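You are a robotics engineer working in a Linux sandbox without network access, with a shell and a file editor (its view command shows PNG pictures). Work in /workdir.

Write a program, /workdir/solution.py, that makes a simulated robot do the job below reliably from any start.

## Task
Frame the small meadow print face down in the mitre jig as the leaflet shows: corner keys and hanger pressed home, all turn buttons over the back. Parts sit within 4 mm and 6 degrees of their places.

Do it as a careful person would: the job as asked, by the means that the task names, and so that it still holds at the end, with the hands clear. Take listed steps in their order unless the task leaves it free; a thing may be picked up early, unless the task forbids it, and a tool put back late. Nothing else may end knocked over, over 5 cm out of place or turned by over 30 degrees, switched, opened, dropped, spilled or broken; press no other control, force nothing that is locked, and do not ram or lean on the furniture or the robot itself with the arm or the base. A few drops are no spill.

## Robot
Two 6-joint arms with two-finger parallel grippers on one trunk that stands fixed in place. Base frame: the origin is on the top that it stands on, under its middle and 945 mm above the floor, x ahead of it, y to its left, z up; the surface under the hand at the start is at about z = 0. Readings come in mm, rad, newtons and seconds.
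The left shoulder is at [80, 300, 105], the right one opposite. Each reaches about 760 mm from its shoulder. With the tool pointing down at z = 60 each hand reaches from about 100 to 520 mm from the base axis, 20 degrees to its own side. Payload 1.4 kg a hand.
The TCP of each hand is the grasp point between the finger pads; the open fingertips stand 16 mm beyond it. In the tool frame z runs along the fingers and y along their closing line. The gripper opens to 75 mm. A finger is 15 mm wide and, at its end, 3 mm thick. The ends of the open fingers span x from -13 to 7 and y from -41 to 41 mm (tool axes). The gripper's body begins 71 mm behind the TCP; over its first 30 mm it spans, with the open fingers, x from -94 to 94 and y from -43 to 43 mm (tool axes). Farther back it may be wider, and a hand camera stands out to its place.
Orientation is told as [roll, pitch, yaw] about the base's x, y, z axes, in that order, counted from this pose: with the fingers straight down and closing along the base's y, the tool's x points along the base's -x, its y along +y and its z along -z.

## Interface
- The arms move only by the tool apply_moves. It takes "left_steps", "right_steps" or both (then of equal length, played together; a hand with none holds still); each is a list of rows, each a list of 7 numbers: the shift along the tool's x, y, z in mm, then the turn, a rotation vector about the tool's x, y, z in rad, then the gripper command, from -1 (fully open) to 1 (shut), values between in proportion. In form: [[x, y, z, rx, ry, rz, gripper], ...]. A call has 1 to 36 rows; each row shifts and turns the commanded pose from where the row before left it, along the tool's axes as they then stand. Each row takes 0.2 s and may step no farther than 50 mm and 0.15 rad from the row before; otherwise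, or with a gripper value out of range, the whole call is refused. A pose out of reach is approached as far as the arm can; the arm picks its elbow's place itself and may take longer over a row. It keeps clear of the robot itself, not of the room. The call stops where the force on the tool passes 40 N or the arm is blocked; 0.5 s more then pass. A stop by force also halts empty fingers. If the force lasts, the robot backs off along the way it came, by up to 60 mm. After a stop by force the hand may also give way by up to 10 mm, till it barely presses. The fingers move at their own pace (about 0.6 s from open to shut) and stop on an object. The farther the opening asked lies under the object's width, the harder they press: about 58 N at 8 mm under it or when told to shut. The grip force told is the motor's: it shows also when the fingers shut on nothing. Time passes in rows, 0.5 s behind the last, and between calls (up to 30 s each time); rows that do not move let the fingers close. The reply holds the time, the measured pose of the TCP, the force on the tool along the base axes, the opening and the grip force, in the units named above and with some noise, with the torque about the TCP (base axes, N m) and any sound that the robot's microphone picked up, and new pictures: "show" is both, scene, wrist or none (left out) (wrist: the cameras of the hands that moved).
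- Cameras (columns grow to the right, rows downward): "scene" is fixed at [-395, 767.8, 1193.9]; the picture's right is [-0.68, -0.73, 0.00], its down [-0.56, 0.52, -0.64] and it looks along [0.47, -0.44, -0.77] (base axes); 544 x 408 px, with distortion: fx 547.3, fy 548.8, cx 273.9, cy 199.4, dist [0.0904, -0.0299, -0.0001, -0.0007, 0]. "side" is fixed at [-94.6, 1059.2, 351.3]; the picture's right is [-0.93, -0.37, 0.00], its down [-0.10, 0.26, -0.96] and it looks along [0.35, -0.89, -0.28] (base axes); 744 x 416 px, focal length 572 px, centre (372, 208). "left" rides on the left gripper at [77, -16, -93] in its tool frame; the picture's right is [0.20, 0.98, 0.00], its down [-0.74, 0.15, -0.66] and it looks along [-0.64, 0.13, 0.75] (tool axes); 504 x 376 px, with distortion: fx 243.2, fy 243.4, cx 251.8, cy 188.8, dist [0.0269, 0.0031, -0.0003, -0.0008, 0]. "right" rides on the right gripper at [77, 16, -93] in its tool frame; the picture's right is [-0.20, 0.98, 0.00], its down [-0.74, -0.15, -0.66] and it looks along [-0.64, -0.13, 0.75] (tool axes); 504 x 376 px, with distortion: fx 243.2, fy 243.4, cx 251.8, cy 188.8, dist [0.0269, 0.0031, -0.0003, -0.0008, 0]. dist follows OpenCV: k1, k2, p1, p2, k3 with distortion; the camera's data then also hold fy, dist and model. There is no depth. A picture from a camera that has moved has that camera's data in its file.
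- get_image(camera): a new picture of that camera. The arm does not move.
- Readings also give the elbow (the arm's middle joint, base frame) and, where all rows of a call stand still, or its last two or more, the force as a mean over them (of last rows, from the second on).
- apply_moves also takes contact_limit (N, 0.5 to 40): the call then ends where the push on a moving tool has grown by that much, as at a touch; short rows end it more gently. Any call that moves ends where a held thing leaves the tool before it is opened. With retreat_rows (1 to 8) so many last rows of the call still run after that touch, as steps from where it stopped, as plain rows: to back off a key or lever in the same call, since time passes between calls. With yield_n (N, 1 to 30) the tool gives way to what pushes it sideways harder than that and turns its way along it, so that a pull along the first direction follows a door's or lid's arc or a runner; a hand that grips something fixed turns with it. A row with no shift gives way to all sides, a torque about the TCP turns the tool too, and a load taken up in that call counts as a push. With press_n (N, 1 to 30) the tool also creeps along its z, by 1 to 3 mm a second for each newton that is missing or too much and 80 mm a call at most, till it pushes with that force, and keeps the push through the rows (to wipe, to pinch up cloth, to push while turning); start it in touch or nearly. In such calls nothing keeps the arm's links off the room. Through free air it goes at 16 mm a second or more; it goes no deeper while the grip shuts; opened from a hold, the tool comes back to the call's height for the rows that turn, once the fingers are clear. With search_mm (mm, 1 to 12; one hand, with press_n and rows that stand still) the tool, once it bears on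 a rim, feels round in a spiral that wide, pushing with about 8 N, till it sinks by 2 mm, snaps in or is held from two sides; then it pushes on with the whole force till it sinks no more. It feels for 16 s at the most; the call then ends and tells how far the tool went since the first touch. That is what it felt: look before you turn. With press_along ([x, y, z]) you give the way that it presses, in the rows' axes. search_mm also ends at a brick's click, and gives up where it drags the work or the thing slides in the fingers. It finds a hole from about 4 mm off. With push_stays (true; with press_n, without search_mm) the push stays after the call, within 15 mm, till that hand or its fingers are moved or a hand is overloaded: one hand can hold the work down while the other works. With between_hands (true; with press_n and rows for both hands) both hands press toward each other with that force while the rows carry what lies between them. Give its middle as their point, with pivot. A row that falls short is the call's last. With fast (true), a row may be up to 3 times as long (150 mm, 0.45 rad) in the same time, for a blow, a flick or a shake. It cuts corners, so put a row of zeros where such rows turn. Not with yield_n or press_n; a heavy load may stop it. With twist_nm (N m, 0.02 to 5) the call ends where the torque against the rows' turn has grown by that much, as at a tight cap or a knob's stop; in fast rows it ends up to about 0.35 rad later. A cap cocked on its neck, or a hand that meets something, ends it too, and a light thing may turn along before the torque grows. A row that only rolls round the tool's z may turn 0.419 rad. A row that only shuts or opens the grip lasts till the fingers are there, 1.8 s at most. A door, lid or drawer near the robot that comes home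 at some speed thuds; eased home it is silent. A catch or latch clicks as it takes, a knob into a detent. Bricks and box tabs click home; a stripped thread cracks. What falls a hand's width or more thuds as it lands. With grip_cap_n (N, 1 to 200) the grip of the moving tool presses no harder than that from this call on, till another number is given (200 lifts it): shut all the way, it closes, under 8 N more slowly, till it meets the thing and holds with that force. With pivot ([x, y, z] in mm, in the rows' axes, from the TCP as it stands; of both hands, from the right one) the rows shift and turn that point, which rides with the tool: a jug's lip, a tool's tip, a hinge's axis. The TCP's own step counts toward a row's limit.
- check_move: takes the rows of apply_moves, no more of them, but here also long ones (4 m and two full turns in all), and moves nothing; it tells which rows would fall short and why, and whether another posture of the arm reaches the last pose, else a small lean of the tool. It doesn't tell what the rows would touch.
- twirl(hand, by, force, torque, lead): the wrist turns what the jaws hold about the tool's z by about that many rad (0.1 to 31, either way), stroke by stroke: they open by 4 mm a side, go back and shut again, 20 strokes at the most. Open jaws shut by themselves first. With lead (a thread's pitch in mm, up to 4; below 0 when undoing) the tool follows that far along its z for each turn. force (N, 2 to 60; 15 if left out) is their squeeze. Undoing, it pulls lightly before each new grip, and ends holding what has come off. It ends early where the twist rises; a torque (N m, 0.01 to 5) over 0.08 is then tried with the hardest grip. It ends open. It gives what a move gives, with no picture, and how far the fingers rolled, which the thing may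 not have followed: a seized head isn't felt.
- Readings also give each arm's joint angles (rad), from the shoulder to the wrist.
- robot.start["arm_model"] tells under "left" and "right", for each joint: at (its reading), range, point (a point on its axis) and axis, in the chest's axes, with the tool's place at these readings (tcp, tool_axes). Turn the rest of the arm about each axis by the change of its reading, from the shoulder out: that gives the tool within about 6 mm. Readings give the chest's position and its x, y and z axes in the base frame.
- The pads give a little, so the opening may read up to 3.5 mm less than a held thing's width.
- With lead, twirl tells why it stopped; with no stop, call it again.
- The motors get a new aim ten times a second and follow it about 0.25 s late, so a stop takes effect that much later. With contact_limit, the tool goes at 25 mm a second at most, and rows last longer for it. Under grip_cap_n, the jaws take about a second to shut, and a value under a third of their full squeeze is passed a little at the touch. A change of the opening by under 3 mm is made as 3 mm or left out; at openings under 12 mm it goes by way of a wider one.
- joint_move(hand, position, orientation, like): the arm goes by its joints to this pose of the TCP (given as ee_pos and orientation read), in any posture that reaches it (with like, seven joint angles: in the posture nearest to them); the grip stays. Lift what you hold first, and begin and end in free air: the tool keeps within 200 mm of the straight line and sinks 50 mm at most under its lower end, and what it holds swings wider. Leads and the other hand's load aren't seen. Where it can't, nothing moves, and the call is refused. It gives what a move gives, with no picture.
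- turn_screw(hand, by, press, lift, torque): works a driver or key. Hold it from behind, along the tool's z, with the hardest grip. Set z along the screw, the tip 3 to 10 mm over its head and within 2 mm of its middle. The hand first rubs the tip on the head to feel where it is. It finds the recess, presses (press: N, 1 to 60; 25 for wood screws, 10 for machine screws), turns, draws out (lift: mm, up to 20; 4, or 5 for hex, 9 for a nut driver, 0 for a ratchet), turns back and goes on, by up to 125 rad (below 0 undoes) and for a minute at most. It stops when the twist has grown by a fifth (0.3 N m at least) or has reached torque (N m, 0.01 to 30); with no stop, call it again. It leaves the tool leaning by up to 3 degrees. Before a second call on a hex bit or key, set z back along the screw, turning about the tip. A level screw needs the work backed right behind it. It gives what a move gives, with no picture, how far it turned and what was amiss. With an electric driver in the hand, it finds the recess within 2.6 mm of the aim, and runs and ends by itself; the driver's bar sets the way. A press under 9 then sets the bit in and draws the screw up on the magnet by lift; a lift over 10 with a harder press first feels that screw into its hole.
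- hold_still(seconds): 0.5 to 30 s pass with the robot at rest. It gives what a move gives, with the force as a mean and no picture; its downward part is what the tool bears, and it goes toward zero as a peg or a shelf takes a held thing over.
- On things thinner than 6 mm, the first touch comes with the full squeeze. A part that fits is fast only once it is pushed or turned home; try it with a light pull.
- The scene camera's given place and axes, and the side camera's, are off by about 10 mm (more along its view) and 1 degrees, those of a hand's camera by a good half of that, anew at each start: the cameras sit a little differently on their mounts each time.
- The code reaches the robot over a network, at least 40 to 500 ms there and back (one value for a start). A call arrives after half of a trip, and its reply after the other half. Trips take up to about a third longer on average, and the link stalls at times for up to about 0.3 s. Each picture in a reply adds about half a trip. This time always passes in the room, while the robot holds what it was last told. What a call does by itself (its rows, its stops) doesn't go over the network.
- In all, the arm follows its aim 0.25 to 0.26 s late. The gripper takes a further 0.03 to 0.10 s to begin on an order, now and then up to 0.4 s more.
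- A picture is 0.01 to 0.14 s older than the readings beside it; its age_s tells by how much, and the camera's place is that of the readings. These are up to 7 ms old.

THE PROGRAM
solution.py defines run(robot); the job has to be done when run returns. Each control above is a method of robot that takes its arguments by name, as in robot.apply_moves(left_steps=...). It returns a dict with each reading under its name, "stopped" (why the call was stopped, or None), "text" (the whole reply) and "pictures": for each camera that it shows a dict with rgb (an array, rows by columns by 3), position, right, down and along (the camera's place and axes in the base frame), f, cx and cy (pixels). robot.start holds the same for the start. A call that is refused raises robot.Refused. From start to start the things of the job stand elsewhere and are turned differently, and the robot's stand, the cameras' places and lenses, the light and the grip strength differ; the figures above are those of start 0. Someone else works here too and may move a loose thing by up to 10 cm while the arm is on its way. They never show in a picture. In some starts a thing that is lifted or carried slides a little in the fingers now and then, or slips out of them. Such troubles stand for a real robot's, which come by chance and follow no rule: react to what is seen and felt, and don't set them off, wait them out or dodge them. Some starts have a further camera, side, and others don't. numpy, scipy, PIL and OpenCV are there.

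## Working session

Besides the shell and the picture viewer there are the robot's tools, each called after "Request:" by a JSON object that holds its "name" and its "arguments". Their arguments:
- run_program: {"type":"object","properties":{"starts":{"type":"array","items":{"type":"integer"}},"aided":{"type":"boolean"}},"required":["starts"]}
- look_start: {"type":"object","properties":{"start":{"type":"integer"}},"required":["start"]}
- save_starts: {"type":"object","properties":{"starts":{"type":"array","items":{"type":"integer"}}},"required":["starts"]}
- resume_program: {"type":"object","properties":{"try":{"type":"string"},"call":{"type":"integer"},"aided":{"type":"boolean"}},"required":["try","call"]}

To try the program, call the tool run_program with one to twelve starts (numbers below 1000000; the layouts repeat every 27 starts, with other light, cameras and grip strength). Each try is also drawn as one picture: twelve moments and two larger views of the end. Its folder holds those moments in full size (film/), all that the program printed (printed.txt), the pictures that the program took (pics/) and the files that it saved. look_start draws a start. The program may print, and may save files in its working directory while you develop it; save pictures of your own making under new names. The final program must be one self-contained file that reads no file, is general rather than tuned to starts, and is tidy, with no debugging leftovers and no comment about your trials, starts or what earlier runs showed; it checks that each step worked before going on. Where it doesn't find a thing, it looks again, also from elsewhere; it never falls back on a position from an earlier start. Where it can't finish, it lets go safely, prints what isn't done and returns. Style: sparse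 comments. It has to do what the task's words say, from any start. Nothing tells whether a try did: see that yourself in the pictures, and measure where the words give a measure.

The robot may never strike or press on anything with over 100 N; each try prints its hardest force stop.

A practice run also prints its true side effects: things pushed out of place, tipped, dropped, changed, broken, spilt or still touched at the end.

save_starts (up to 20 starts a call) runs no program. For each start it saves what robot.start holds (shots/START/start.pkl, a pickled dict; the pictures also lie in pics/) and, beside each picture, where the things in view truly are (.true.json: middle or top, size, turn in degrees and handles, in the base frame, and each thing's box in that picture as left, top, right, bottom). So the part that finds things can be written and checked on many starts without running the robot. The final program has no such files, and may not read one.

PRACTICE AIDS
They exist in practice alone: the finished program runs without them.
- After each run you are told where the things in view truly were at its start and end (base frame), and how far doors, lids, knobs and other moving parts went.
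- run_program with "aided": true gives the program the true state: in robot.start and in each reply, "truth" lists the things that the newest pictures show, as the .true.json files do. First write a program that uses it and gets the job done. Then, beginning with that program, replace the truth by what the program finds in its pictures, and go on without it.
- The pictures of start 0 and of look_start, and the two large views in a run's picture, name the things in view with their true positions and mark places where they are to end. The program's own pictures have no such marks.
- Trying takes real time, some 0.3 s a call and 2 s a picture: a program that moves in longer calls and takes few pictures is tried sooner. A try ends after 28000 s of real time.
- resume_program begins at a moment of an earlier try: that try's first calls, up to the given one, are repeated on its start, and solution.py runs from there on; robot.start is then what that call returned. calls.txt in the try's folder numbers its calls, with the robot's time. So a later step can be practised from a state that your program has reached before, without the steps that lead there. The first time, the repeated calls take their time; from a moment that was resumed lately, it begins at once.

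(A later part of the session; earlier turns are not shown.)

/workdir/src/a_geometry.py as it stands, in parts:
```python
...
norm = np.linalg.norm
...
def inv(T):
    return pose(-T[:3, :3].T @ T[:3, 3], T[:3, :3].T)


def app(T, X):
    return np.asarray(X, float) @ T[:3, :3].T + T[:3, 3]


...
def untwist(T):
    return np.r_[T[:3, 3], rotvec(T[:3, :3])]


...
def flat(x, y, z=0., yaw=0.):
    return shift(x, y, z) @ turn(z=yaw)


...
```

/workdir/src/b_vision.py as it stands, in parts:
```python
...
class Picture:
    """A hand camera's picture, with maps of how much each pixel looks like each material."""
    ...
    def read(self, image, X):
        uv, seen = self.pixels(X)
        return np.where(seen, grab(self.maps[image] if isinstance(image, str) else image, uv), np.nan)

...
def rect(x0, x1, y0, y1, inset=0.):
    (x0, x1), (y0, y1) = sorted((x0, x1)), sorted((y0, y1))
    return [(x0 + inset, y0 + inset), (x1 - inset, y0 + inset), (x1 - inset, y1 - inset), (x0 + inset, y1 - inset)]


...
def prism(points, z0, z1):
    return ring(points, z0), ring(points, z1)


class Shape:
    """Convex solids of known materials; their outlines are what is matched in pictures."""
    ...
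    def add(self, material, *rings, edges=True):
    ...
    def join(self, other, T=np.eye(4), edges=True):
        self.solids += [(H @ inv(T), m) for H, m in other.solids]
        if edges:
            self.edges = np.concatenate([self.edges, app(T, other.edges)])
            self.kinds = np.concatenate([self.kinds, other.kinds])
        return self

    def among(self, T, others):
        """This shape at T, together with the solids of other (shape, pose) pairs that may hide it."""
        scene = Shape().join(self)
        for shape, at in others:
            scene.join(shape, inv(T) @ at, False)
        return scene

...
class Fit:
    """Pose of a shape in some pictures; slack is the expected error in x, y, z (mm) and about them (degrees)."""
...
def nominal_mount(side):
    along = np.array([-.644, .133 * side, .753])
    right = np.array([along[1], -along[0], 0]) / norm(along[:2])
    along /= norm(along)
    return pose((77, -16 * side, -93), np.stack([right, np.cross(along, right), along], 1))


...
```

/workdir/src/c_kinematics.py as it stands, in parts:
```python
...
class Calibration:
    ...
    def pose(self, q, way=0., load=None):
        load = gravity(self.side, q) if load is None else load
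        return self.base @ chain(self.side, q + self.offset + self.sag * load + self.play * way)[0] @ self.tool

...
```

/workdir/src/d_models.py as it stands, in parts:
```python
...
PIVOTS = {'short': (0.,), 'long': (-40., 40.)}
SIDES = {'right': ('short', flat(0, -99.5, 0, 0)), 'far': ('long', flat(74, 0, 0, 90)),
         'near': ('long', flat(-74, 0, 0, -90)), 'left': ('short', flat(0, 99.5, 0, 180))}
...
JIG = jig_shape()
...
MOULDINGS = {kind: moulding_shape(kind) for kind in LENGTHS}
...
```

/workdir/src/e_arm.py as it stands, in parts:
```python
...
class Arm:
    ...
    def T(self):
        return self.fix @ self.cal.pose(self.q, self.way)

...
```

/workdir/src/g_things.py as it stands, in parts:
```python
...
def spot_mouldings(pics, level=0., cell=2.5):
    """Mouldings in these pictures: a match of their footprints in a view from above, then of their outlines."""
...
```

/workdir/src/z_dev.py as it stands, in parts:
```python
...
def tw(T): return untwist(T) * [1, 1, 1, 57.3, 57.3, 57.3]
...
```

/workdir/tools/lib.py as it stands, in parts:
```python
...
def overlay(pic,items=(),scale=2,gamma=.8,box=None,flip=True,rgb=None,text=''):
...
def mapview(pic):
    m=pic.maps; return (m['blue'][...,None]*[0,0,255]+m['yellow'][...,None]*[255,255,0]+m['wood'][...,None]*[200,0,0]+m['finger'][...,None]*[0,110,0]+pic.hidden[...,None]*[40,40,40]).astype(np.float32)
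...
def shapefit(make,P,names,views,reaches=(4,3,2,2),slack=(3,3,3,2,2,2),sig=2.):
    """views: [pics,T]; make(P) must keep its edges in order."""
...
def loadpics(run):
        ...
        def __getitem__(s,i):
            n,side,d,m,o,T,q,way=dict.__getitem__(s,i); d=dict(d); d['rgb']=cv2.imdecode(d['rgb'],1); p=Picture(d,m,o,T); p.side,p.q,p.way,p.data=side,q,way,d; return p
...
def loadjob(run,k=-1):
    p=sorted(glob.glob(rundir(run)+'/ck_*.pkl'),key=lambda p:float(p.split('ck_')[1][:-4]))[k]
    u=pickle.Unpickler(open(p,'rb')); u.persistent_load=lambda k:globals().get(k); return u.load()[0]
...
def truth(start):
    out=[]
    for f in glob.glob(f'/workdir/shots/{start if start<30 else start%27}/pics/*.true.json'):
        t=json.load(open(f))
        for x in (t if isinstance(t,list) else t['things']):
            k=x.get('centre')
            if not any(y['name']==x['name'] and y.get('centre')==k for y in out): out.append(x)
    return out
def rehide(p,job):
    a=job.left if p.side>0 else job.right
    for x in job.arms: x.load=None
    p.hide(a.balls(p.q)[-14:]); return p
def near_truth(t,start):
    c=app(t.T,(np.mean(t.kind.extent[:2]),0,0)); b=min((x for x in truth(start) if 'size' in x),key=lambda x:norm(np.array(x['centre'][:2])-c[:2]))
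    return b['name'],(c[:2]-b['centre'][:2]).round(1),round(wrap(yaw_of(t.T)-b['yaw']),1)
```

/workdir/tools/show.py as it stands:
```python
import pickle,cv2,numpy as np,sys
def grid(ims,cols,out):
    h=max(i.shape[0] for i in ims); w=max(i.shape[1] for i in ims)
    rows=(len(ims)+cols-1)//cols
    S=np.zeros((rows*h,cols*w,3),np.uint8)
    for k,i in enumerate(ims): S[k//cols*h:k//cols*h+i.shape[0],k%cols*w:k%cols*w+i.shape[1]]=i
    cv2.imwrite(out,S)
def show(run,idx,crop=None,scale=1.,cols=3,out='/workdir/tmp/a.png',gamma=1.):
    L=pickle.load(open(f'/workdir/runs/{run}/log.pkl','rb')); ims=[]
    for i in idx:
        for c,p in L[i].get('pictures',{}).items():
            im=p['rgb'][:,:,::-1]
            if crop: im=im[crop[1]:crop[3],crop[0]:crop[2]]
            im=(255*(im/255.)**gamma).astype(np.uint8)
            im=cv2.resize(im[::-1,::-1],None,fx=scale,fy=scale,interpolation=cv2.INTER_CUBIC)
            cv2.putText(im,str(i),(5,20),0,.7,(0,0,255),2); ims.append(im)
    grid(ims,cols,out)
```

```bash
cd /workdir; rm -f tmp/a.png; python - <<'E'
exec(open('tools/lib.py').read())
ims=[]
for st in (1,10,19):
    P=loadpics(f'010_start{st}'); job=loadjob(f'010_start{st}',0); n=21 if st!=10 else 20
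    pics=[rehide(P[i],job) for i in range(n,n+4)]
    for k in range(1,5):
        f=spot_mouldings(pics[:k]); print(st,k,[(x.kind.name,*near_truth(x,st)[:2]) for x in f])
    ims+=[overlay(p,[(x.kind.shape,x.T) for x in f],scale=.85,text=st) for p in pics]
grid(ims,4,'tmp/a.png')
E
```

```text
1 1 [('short', 'long walnut moulding', array([25.1,  5.1])), ('short', 'short walnut moulding', array([ 0.7, -1.9]))]
1 2 [('short', 'short walnut moulding', array([ 0.1, -1.5])), ('short', 'long walnut moulding', array([25.1,  5.1]))]
1 3 [('long', 'long walnut moulding', array([-0.1, -0.7])), ('short', 'short walnut moulding', array([-0.7, -0.5])), ('short', 'short walnut moulding', array([ 0. , -1.6])), ('short', 'long walnut moulding', array([25.1,  5.1]))]
1 4 [('long', 'long walnut moulding', array([-0.1, -0.7])), ('short', 'short walnut moulding', array([-0.7, -0.5])), ('short', 'short walnut moulding', array([ 0. , -1.6]))]
10 1 [('short', 'short walnut moulding', array([-0.1,  1.6]))]
10 2 [('short', 'short walnut moulding', array([0.2, 1.5])), ('long', 'long walnut moulding', array([-0.3,  1.1]))]
10 3 [('short', 'short walnut moulding', array([0. , 1.4])), ('long', 'long walnut moulding', array([-0.3,  1.1])), ('short', 'short walnut moulding', array([2.7, 2.3])), ('short', 'long walnut moulding', array([25.6,  2. ]))]
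10 4 [('short', 'short walnut moulding', array([0. , 1.4])), ('long', 'long walnut moulding', array([-0.3,  1.1])), ('short', 'short walnut moulding', array([2.7, 2.3])), ('short', 'long walnut moulding', array([25.6,  2. ]))]
19 1 []
19 2 []
19 3 [('long', 'long walnut moulding', array([-0.5,  0.8]))]
19 4 [('long', 'long walnut moulding', array([-0.5,  0.8]))]
```

View /workdir/tmp/a.png

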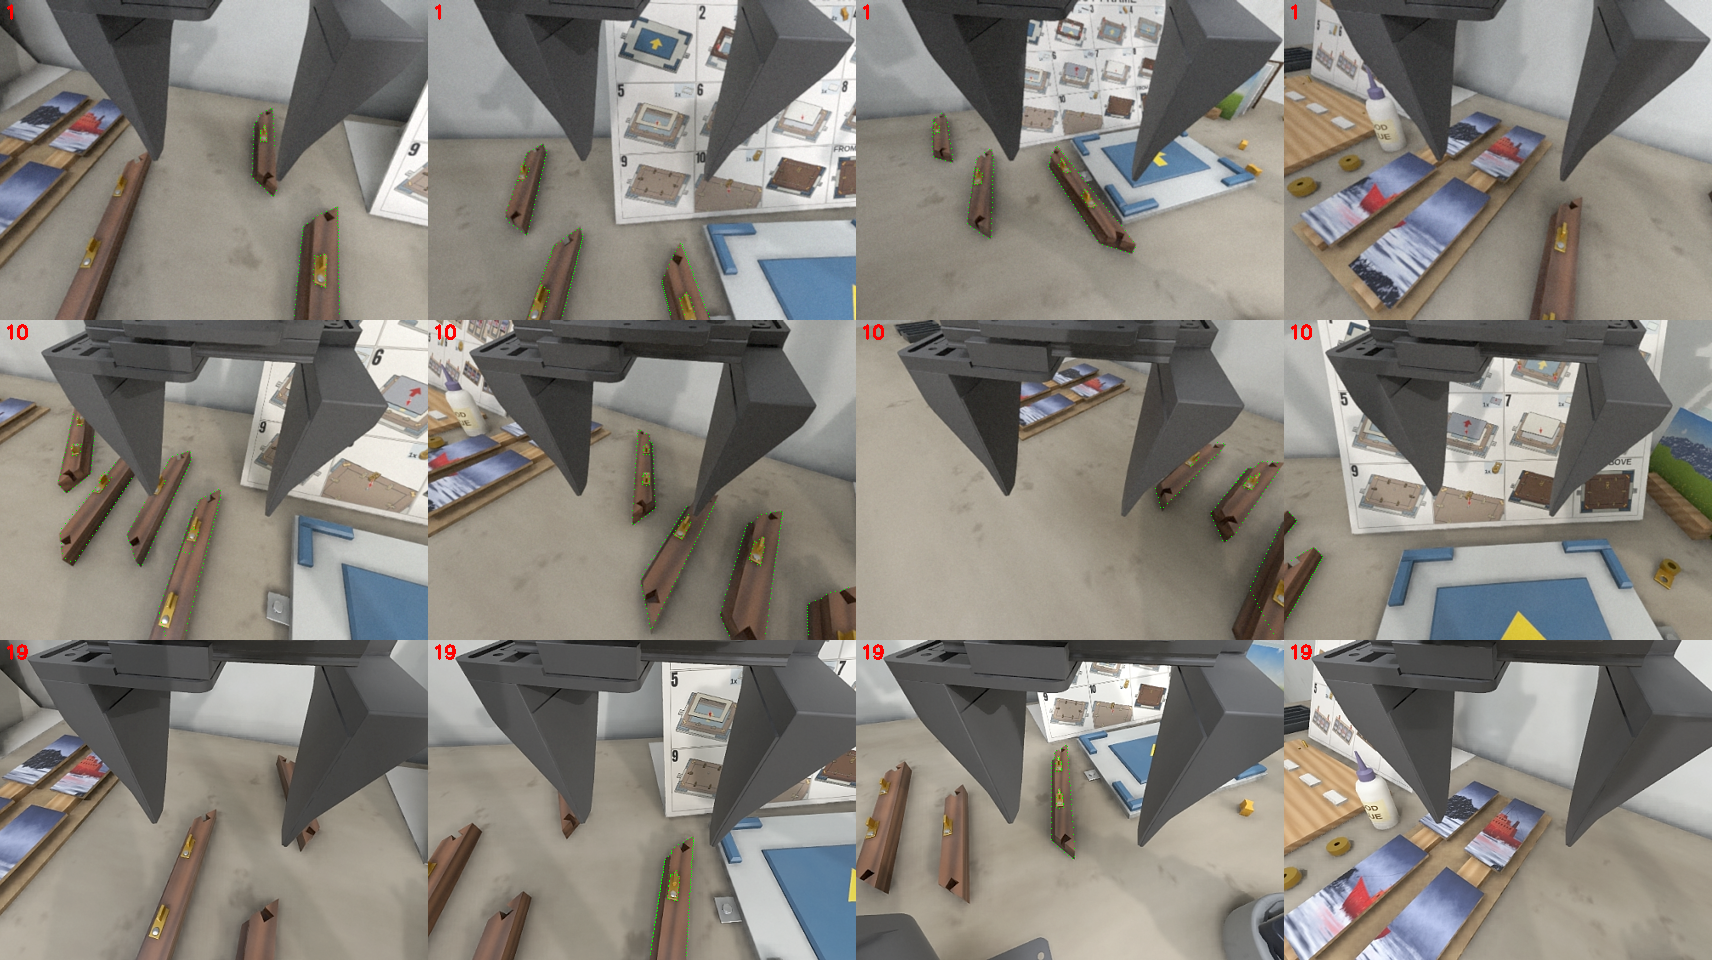

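```bash
cd /workdir; rm -f tmp/a.png; python - <<'E'
exec(open('tools/lib.py').read())
ims=[]
P=loadpics(f'010_start19'); job=loadjob(f'010_start19',0)
for i in (21,23,25):
    p=rehide(P[i],job); ims+=[overlay(p,scale=.8),overlay(p,scale=.8,rgb=mapview(p))]
P=loadpics(f'010_start7'); job=loadjob(f'010_start7',-1)
for i in (23,24,25,27,28,29,30,31,33,34):
    p=P[i]; ims+=[overlay(p,[(JIG,job.jig)],scale=.8,text=i)]
grid(ims,4,'tmp/a.png')
E
```

```text
(no output)
```

View /workdir/tmp/a.png

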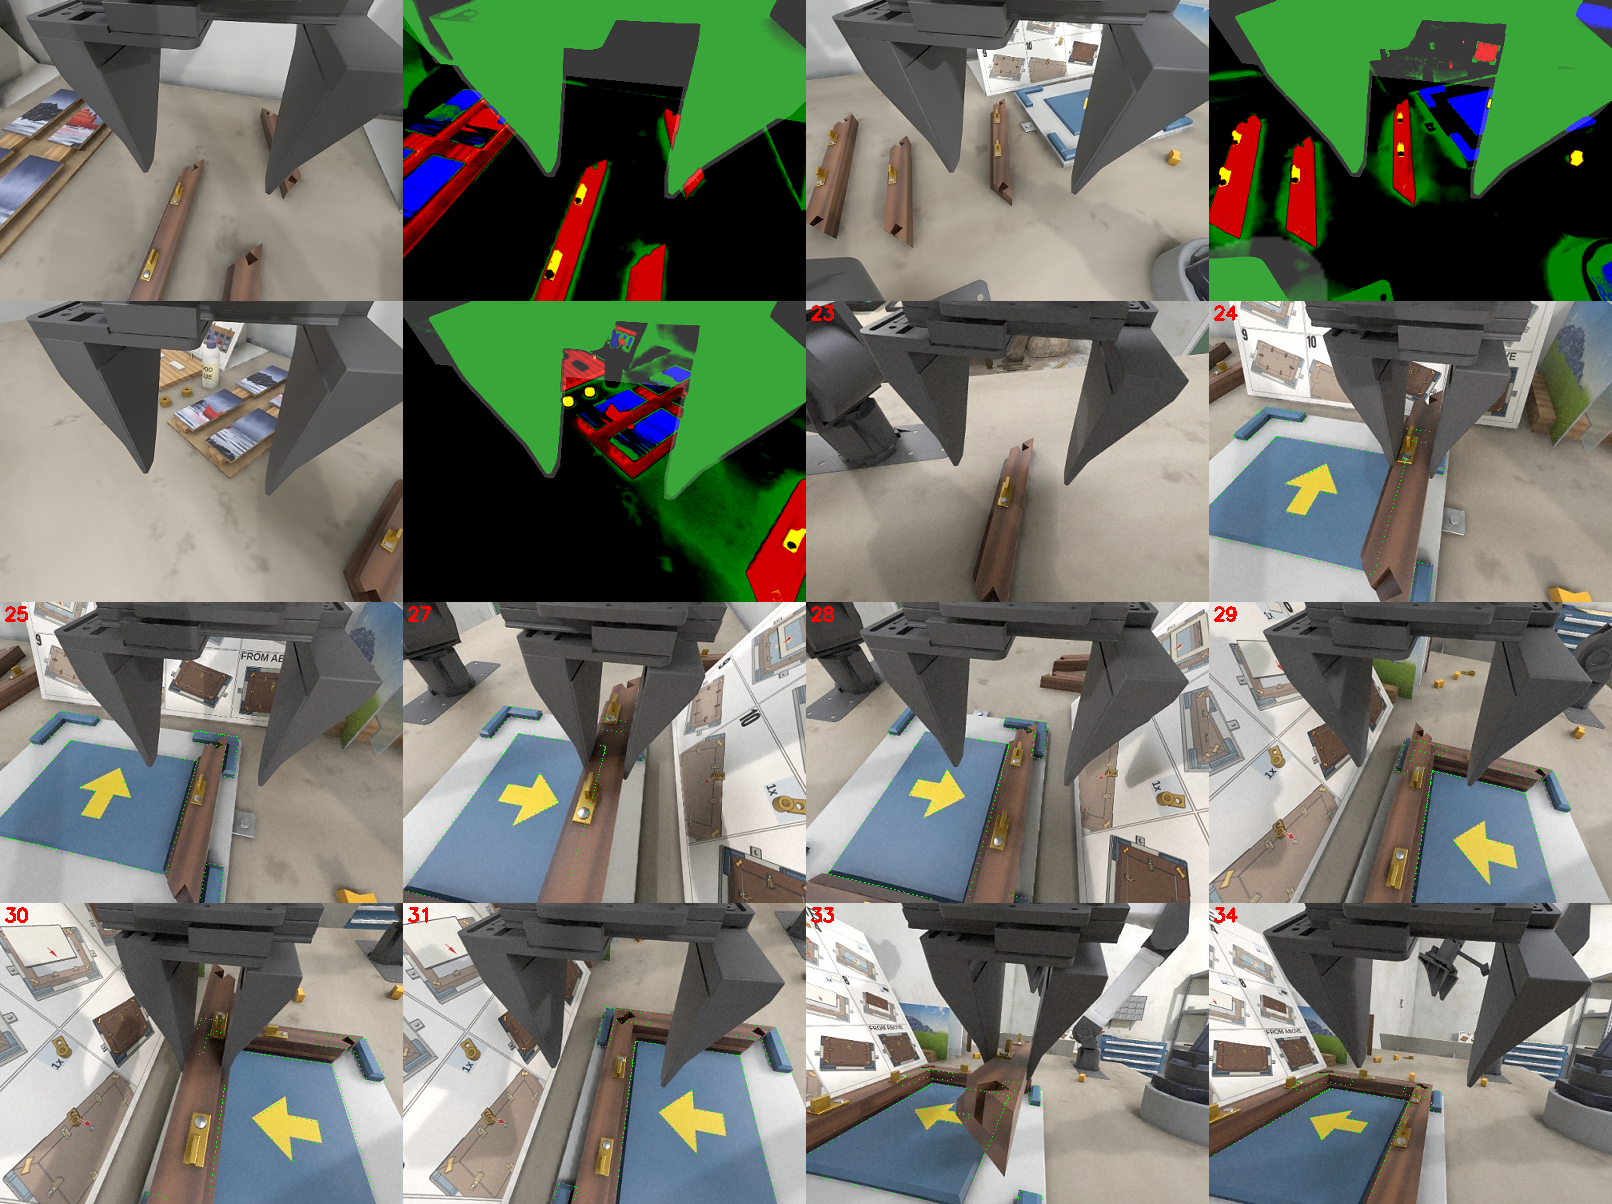

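```bash
cd /workdir; rm -f tmp/a.png; python - <<'E'
exec(open('tools/lib.py').read())
P=loadpics(f'010_start7'); job=loadjob(f'010_start7',-1); ims=[]
for i,side,k in ((31,'far',0),(31,'far',1),(35,'near',0),(37,'near',1),(25,'right',0),(41,None,0)):
    p=P[i]
    if side: name,slot=SIDES[side]; T=job.jig@slot
    else: name='short'; T=flat(298,150,17.1,-105)
    f=Fit([p],MOULDINGS[name],T,(2,2,1,.5,.5,1),(9,5,3,2)); print(tw(inv(T)@f.T) if 0 else untwist(inv(T)@f.T),f.share)
    ims.append(overlay(p,[(MOULDINGS[name],f.T)],scale=6,box=(app(f.T,(PIVOTS[name][k]+7,2,26)),40),text=i))
grid(ims,3,'tmp/a.png')
E
```

```text
[-0.73  0.73  0.87 -0.    0.   -0.  ] 0.8727272727272727
[-0.73  0.73  0.87 -0.    0.   -0.  ] 0.8727272727272727
[ 1.68  1.06 -0.99  0.01 -0.   -0.  ] 0.9079754601226994
[ 1.88  0.99  0.53 -0.    0.   -0.  ] 0.8837920489296636
[ 0.56  0.13 -0.66  0.    0.   -0.01] 0.9365853658536586
[-1.21 -2.2   0.74 -0.    0.   -0.  ] 0.6700507614213198
```

View /workdir/tmp/a.png

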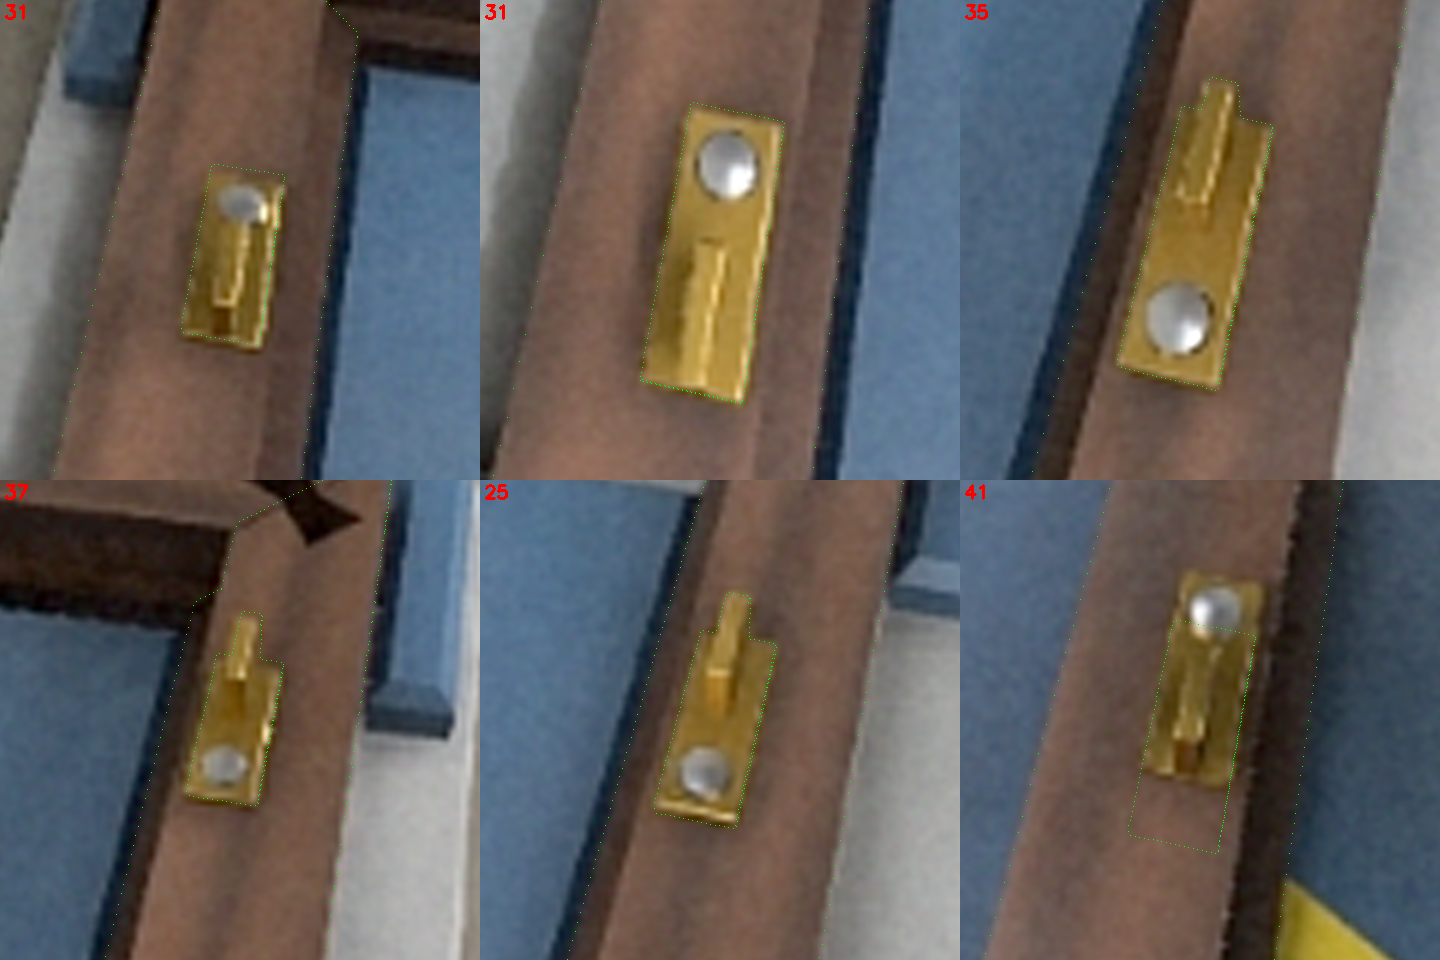

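```bash
cd /workdir; python - <<'E'
exec(open('tools/lib.py').read())
tw=lambda T: untwist(T)*[1,1,1,57.3,57.3,57.3]
P=loadpics(f'010_start7'); job=loadjob(f'010_start7',-1); J=job.jig
M=lambda *s:[(MOULDINGS[SIDES[k][0]],J@SIDES[k][1]) for k in s]
print(tw(inv(nominal_mount(1))@job.left.mount))
for i in range(2,12):
    p=P[i]; p=Picture(p.data,job.left.mount,p.opening,job.left.cal.pose(p.q,p.way)@job.left.mount) if p.side>0 else None
    if p is None: continue
    f=Fit([p],JIG,J,(3,3,3,1,1,1),(6,4,3,2)); print(i,tw(inv(J)@f.T),round(f.share,2),f.count,P[i].q)
for i,s in ((25,['right']),(28,['right','far']),(29,['right','far']),(31,['right','far']),(34,['right','far','near']),(35,['right','far','near']),(37,['right','far','near']),(43,list(SIDES))):
    p=P[i]; f=Fit([p],JIG.among(J,M(*s)),J,(3,3,3,1,1,1),(6,4,3,2)); tip=app(p.T@inv(p.mount),(0,0,70))
    print(i,tw(inv(J)@f.T),round(f.share,2),f.count,'at tip',app(f.T@inv(J),tip)-tip,p.q,p.way)
E
```

```text
[ 2.17  2.32 -7.14  0.18  0.03  0.09]
2 [-0.14  0.06  0.28  0.01  0.07 -0.04] 0.98 479 [-1.17  0.2   1.81  1.32  0.73 -1.74]
3 [ 0.53  0.15  0.27 -0.01 -0.09  0.1 ] 1.0 584 [-0.33 -0.29  2.3   0.78 -0.2  -1.38]
4 [-0.54 -1.04 -0.06  0.02  0.05 -0.26] 1.0 588 [-0.31  0.25  1.63  1.32 -0.26 -0.88]
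5 [ 0.05  0.25 -0.04 -0.02  0.    0.06] 0.98 509 [-1.17 -0.47  2.45  0.6   0.65 -0.41]
6 [ 0.6  -0.11  0.01 -0.03 -0.13  0.1 ] 1.0 518 [-0.77 -0.17  1.91  1.11  0.14 -0.39]
7 [-0.48  0.03 -0.29 -0.03  0.08 -0.08] 0.99 472 [-0.37 -0.73  2.59  0.52 -0.38  0.38]
8 [0.17 0.35 0.05 0.03 0.01 0.09] 0.99 482 [ 0.08  0.06  2.01  1.25 -0.87  1.64]
9 [ 0.05 -0.2   0.    0.05 -0.06 -0.01] 0.98 573 [-0.85 -0.38  2.31  0.81 -0.    1.67]
10 [-0.2   0.09 -0.17 -0.02  0.06 -0.05] 0.99 659 [-0.89  0.16  1.7   1.33  0.07  1.76]
25 [ 0.13 -0.59  0.28 -0.06 -0.06 -0.22] 0.96 524 at tip [-0.28 -0.58  0.38] [-0.79  0.53  1.24  1.37 -0.02 -0.81] [ 0.3  -1.   -1.    0.63 -0.39  0.44]
28 [ 0.29 -0.41  0.76 -0.1  -0.17 -0.07] 0.92 399 at tip [ 0.23 -0.47  1.  ] [-0.42  0.28  1.6   1.25 -0.03 -2.  ] [-0.49 -1.   -1.    1.    0.99  1.  ]
29 [ 0.47 -0.13  0.59 -0.23 -0.16  0.02] 0.96 365 at tip [0.39 0.02 0.84] [-0.57  0.52  1.2   1.44 -0.15  0.99] [-1.  1. -1.  1. -1.  1.]
31 [-0.62 -0.6  -0.43 -0.16  0.1  -0.03] 0.95 490 at tip [-0.59 -0.6  -0.58] [-0.66  0.55  1.25  1.41  0.08  0.9 ] [ 0.51 -0.86 -1.    1.    0.32  0.67]
34 [ 0.46 -0.3  -0.08 -0.06  0.05 -0.07] 0.96 240 at tip [ 0.49 -0.18 -0.02] [-0.39 -0.48  2.34  0.94 -0.64  1.06] [ 1.   -0.81 -1.    0.98 -0.91  1.  ]
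35 [ 0.39 -0.7  -0.06 -0.16  0.19 -0.07] 0.97 323 at tip [ 0.42 -0.58  0.22] [-0.97  0.06  1.88  1.2   0.    0.59] [-0.84  0.99 -0.99  1.    0.65 -0.84]
37 [ 0.44 -0.78 -0.06 -0.25  0.44 -0.07] 0.97 303 at tip [ 0.6  -0.59  0.51] [-0.95  0.02  1.87  1.22 -0.01  0.62] [ 1.   -1.   -0.73  0.6  -0.46  1.  ]
43 [ 0.29  0.01  0.25 -0.21  0.42 -0.1 ] 0.98 416 at tip [ 0.61  0.07 -0.14] [-0.28  0.08  1.83  1.21  0.   -0.3 ] [ 1.   -0.86 -1.    1.    1.   -0.86]
```

```bash
cd /workdir; rm -f tmp/a.png; python - <<'E'
exec(open('tools/lib.py').read())
ims=[]
for run,st in (('010_start1',1),('010_start10',10),('010_start19',19),('008_start4',4)):
    P=loadpics(run); c=[x for x in truth(st) if x['name'].startswith('foam')][0]['centre']; L=[]
    for i in P:
        n,side,d,m,o,T,q,way=dict.__getitem__(P,i); C=app(inv(T),c)
        if i>20 and C[2]>0 and abs(C[0]/C[2])<.7 and abs(C[1]/C[2])<.6: L.append((norm(C)+150*C[1]/C[2],i))
    for _,i in sorted(L)[:3]: ims.append(overlay(P[i],scale=1.1,text=f'{st} {i}'))
grid(ims,3,'tmp/a.png')
E
```

```text
(no output)
```

View /workdir/tmp/a.png

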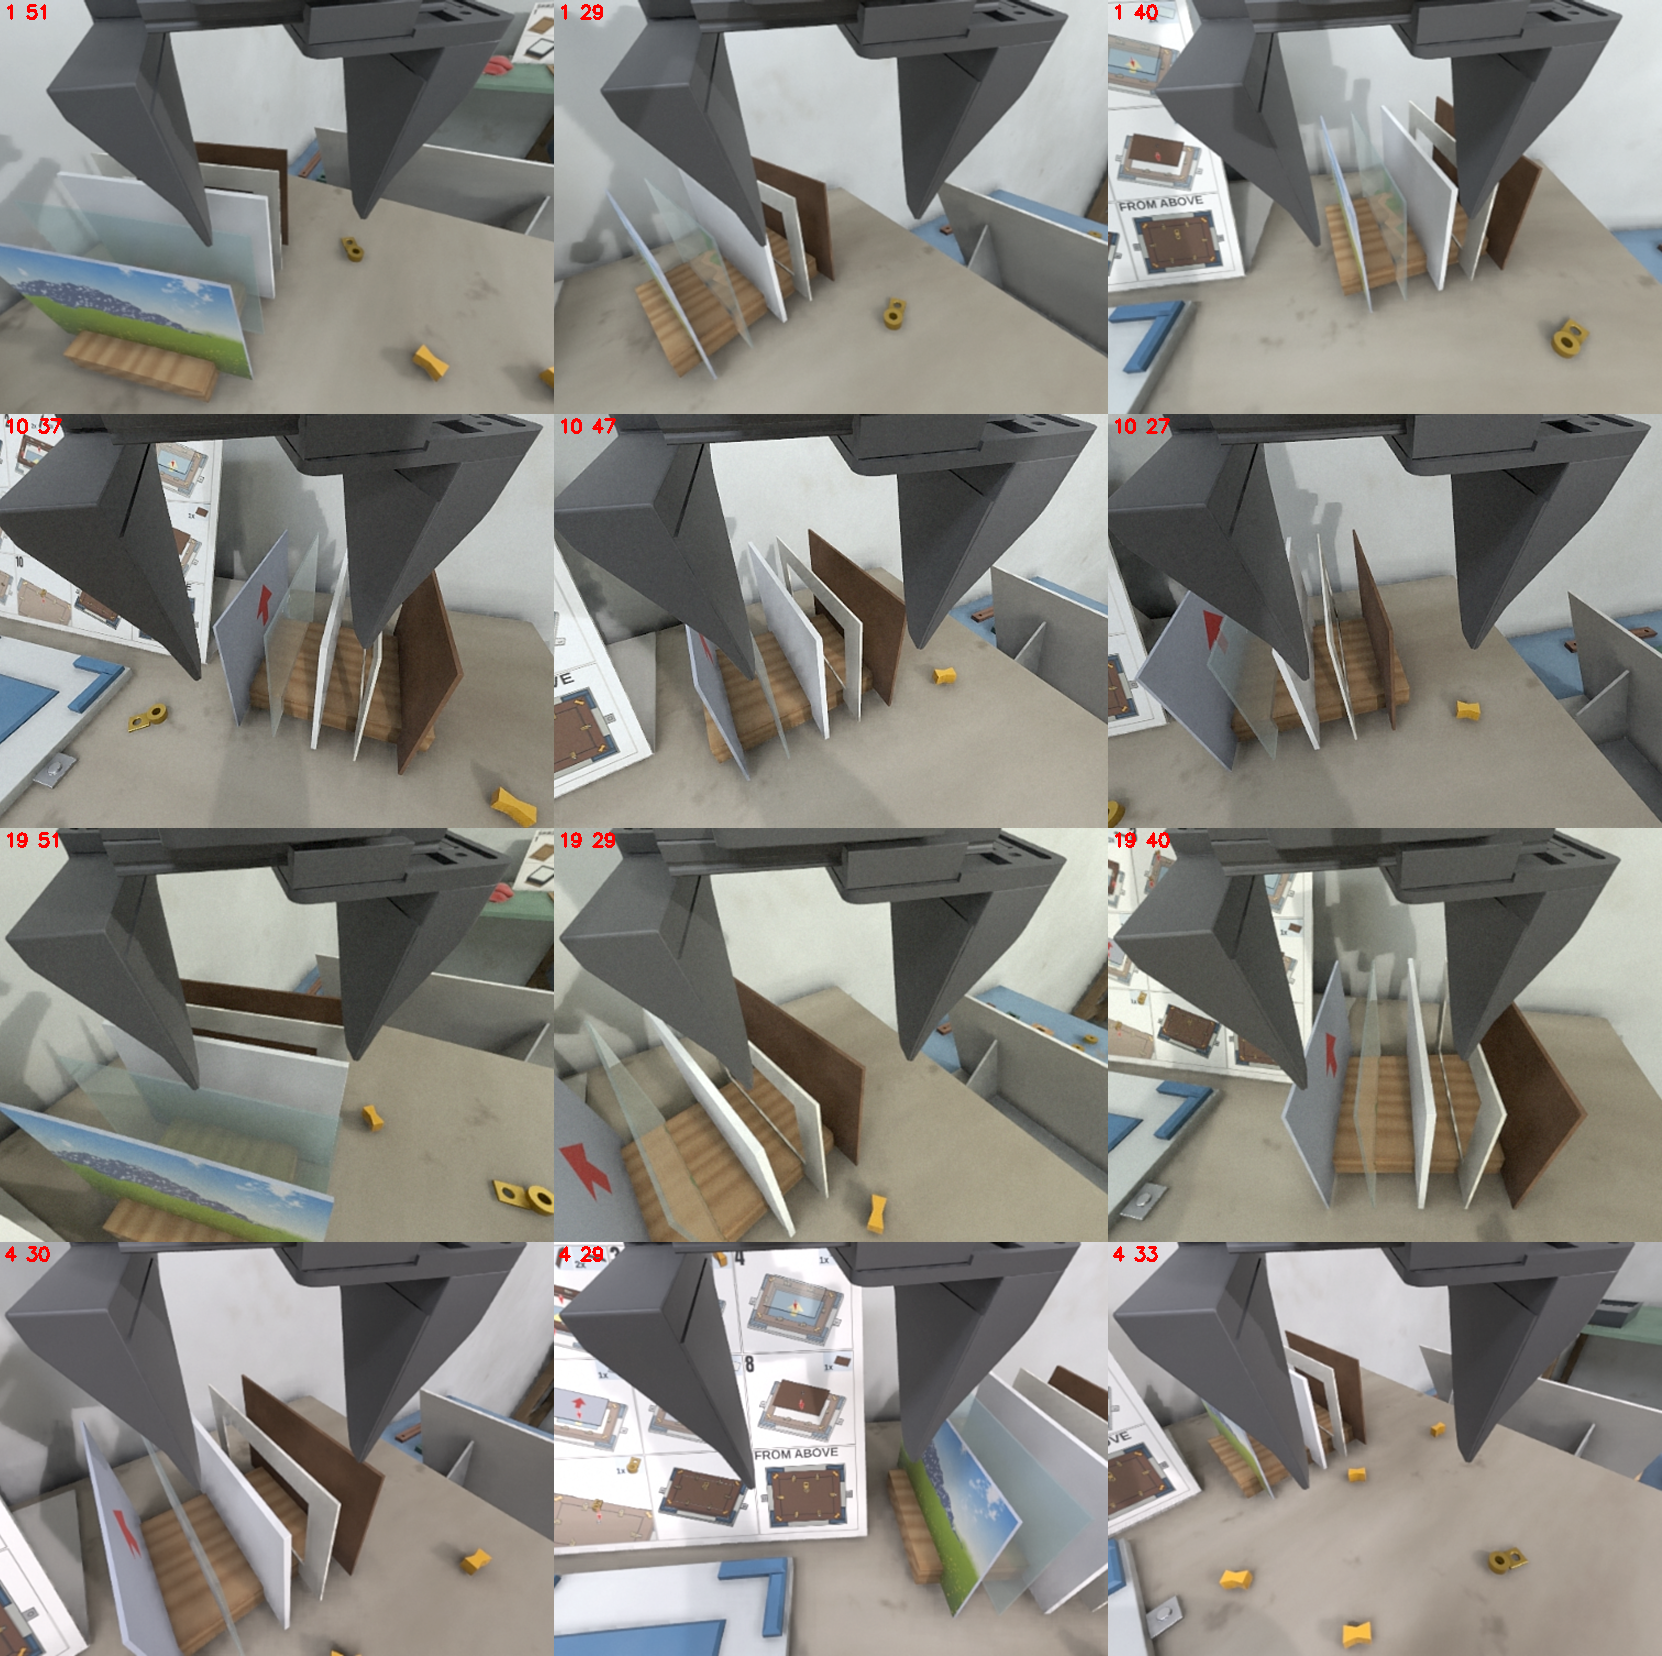

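```bash
cd /workdir; rm -f tmp/a.png; cat > tmp/t.py <<'E'
exec(open('tools/lib.py').read())
def upright(x0,x1,z0,z1,y0,y1): return [[(x,y,z) for x,z in rect(x0,x1,z0,z1)] for y in (y0,y1)]
def make(P):
    a,b,c,d,e,hx,hy0,hy1,hz,wx,wz,top,L,t1,t2,t3,t4=P
    S=Shape().add('wood',*prism(rect(-hx,hx,hy0,hy1),0,hz))
    S.add('print',*upright(-L,L,6,top,a-t1/2,a+t1/2)).add('foam',*upright(-L,L,6,top,c-t2/2,c+t2/2)).add('back',*upright(-L,L,6,top,e-t4/2,e+t4/2))
    for r in (-L,-wx,6,top),(wx,L,6,top),(-wx,wx,6,69.5-wz),(-wx,wx,69.5+wz,top): S.add('mount',*upright(*r,d-t3/2,d+t3/2))
    G=Shape().add('glass',*upright(-L,L,6,top,b-1,b+1)); S.join(G)
    return S
P0=[72.5,36.5,-.5,-35,-71,60,-94.5,94.5,26,68,43,133,89,2,5,2,3]
views=[]
for run,st,idx in (('010_start1',1,(51,29,40)),('010_start19',19,(51,29,40)),('008_start4',4,(30,29)),('008_start1',1,(29,30))):
    P=loadpics(run); f=[x for x in truth(st) if x['name'].startswith('foam')][0]
    for i in idx: views.append([[P[i]],flat(*f['centre'][:2],0,f['yaw'])])
for v in views: v[1]=Fit(v[0],make(P0),v[1],(3,3,2,.4,.4,1),(6,4,3)).T
Pf=shapefit(make,P0,'a b c d e hx hy0 hy1 hz wx wz top L t1 t2 t3 t4',views,slack=(3,3,2,.4,.4,1),reaches=(4,3,2,2))
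grid([overlay(v[0][0],[(make(Pf),v[1])],scale=2.6,box=(v[1][:3,3]+[0,0,50],130)) for v in (views[0],views[2],views[4],views[5],views[6],views[9])],3,'tmp/a.png')
E
python tmp/t.py
```

```text
6736 med 0.144 {'a': 72.92, 'b': 36.89, 'c': -0.55, 'd': -35.54, 'e': -71.83, 'hx': 59.98, 'hy0': -94.5, 'hy1': 94.3, 'hz': 25.97, 'wx': 66.09, 'wz': 41.34, 'top': 133.47, 'L': 89.05, 't1': 2.31, 't2': 4.69, 't3': 2.29, 't4': 2.08} sd [0.62 0.62 0.63 0.65 0.67 0.2  2.   0.63 0.33 0.24 0.24 0.25 0.2  0.07 0.1  0.11 0.17]
```

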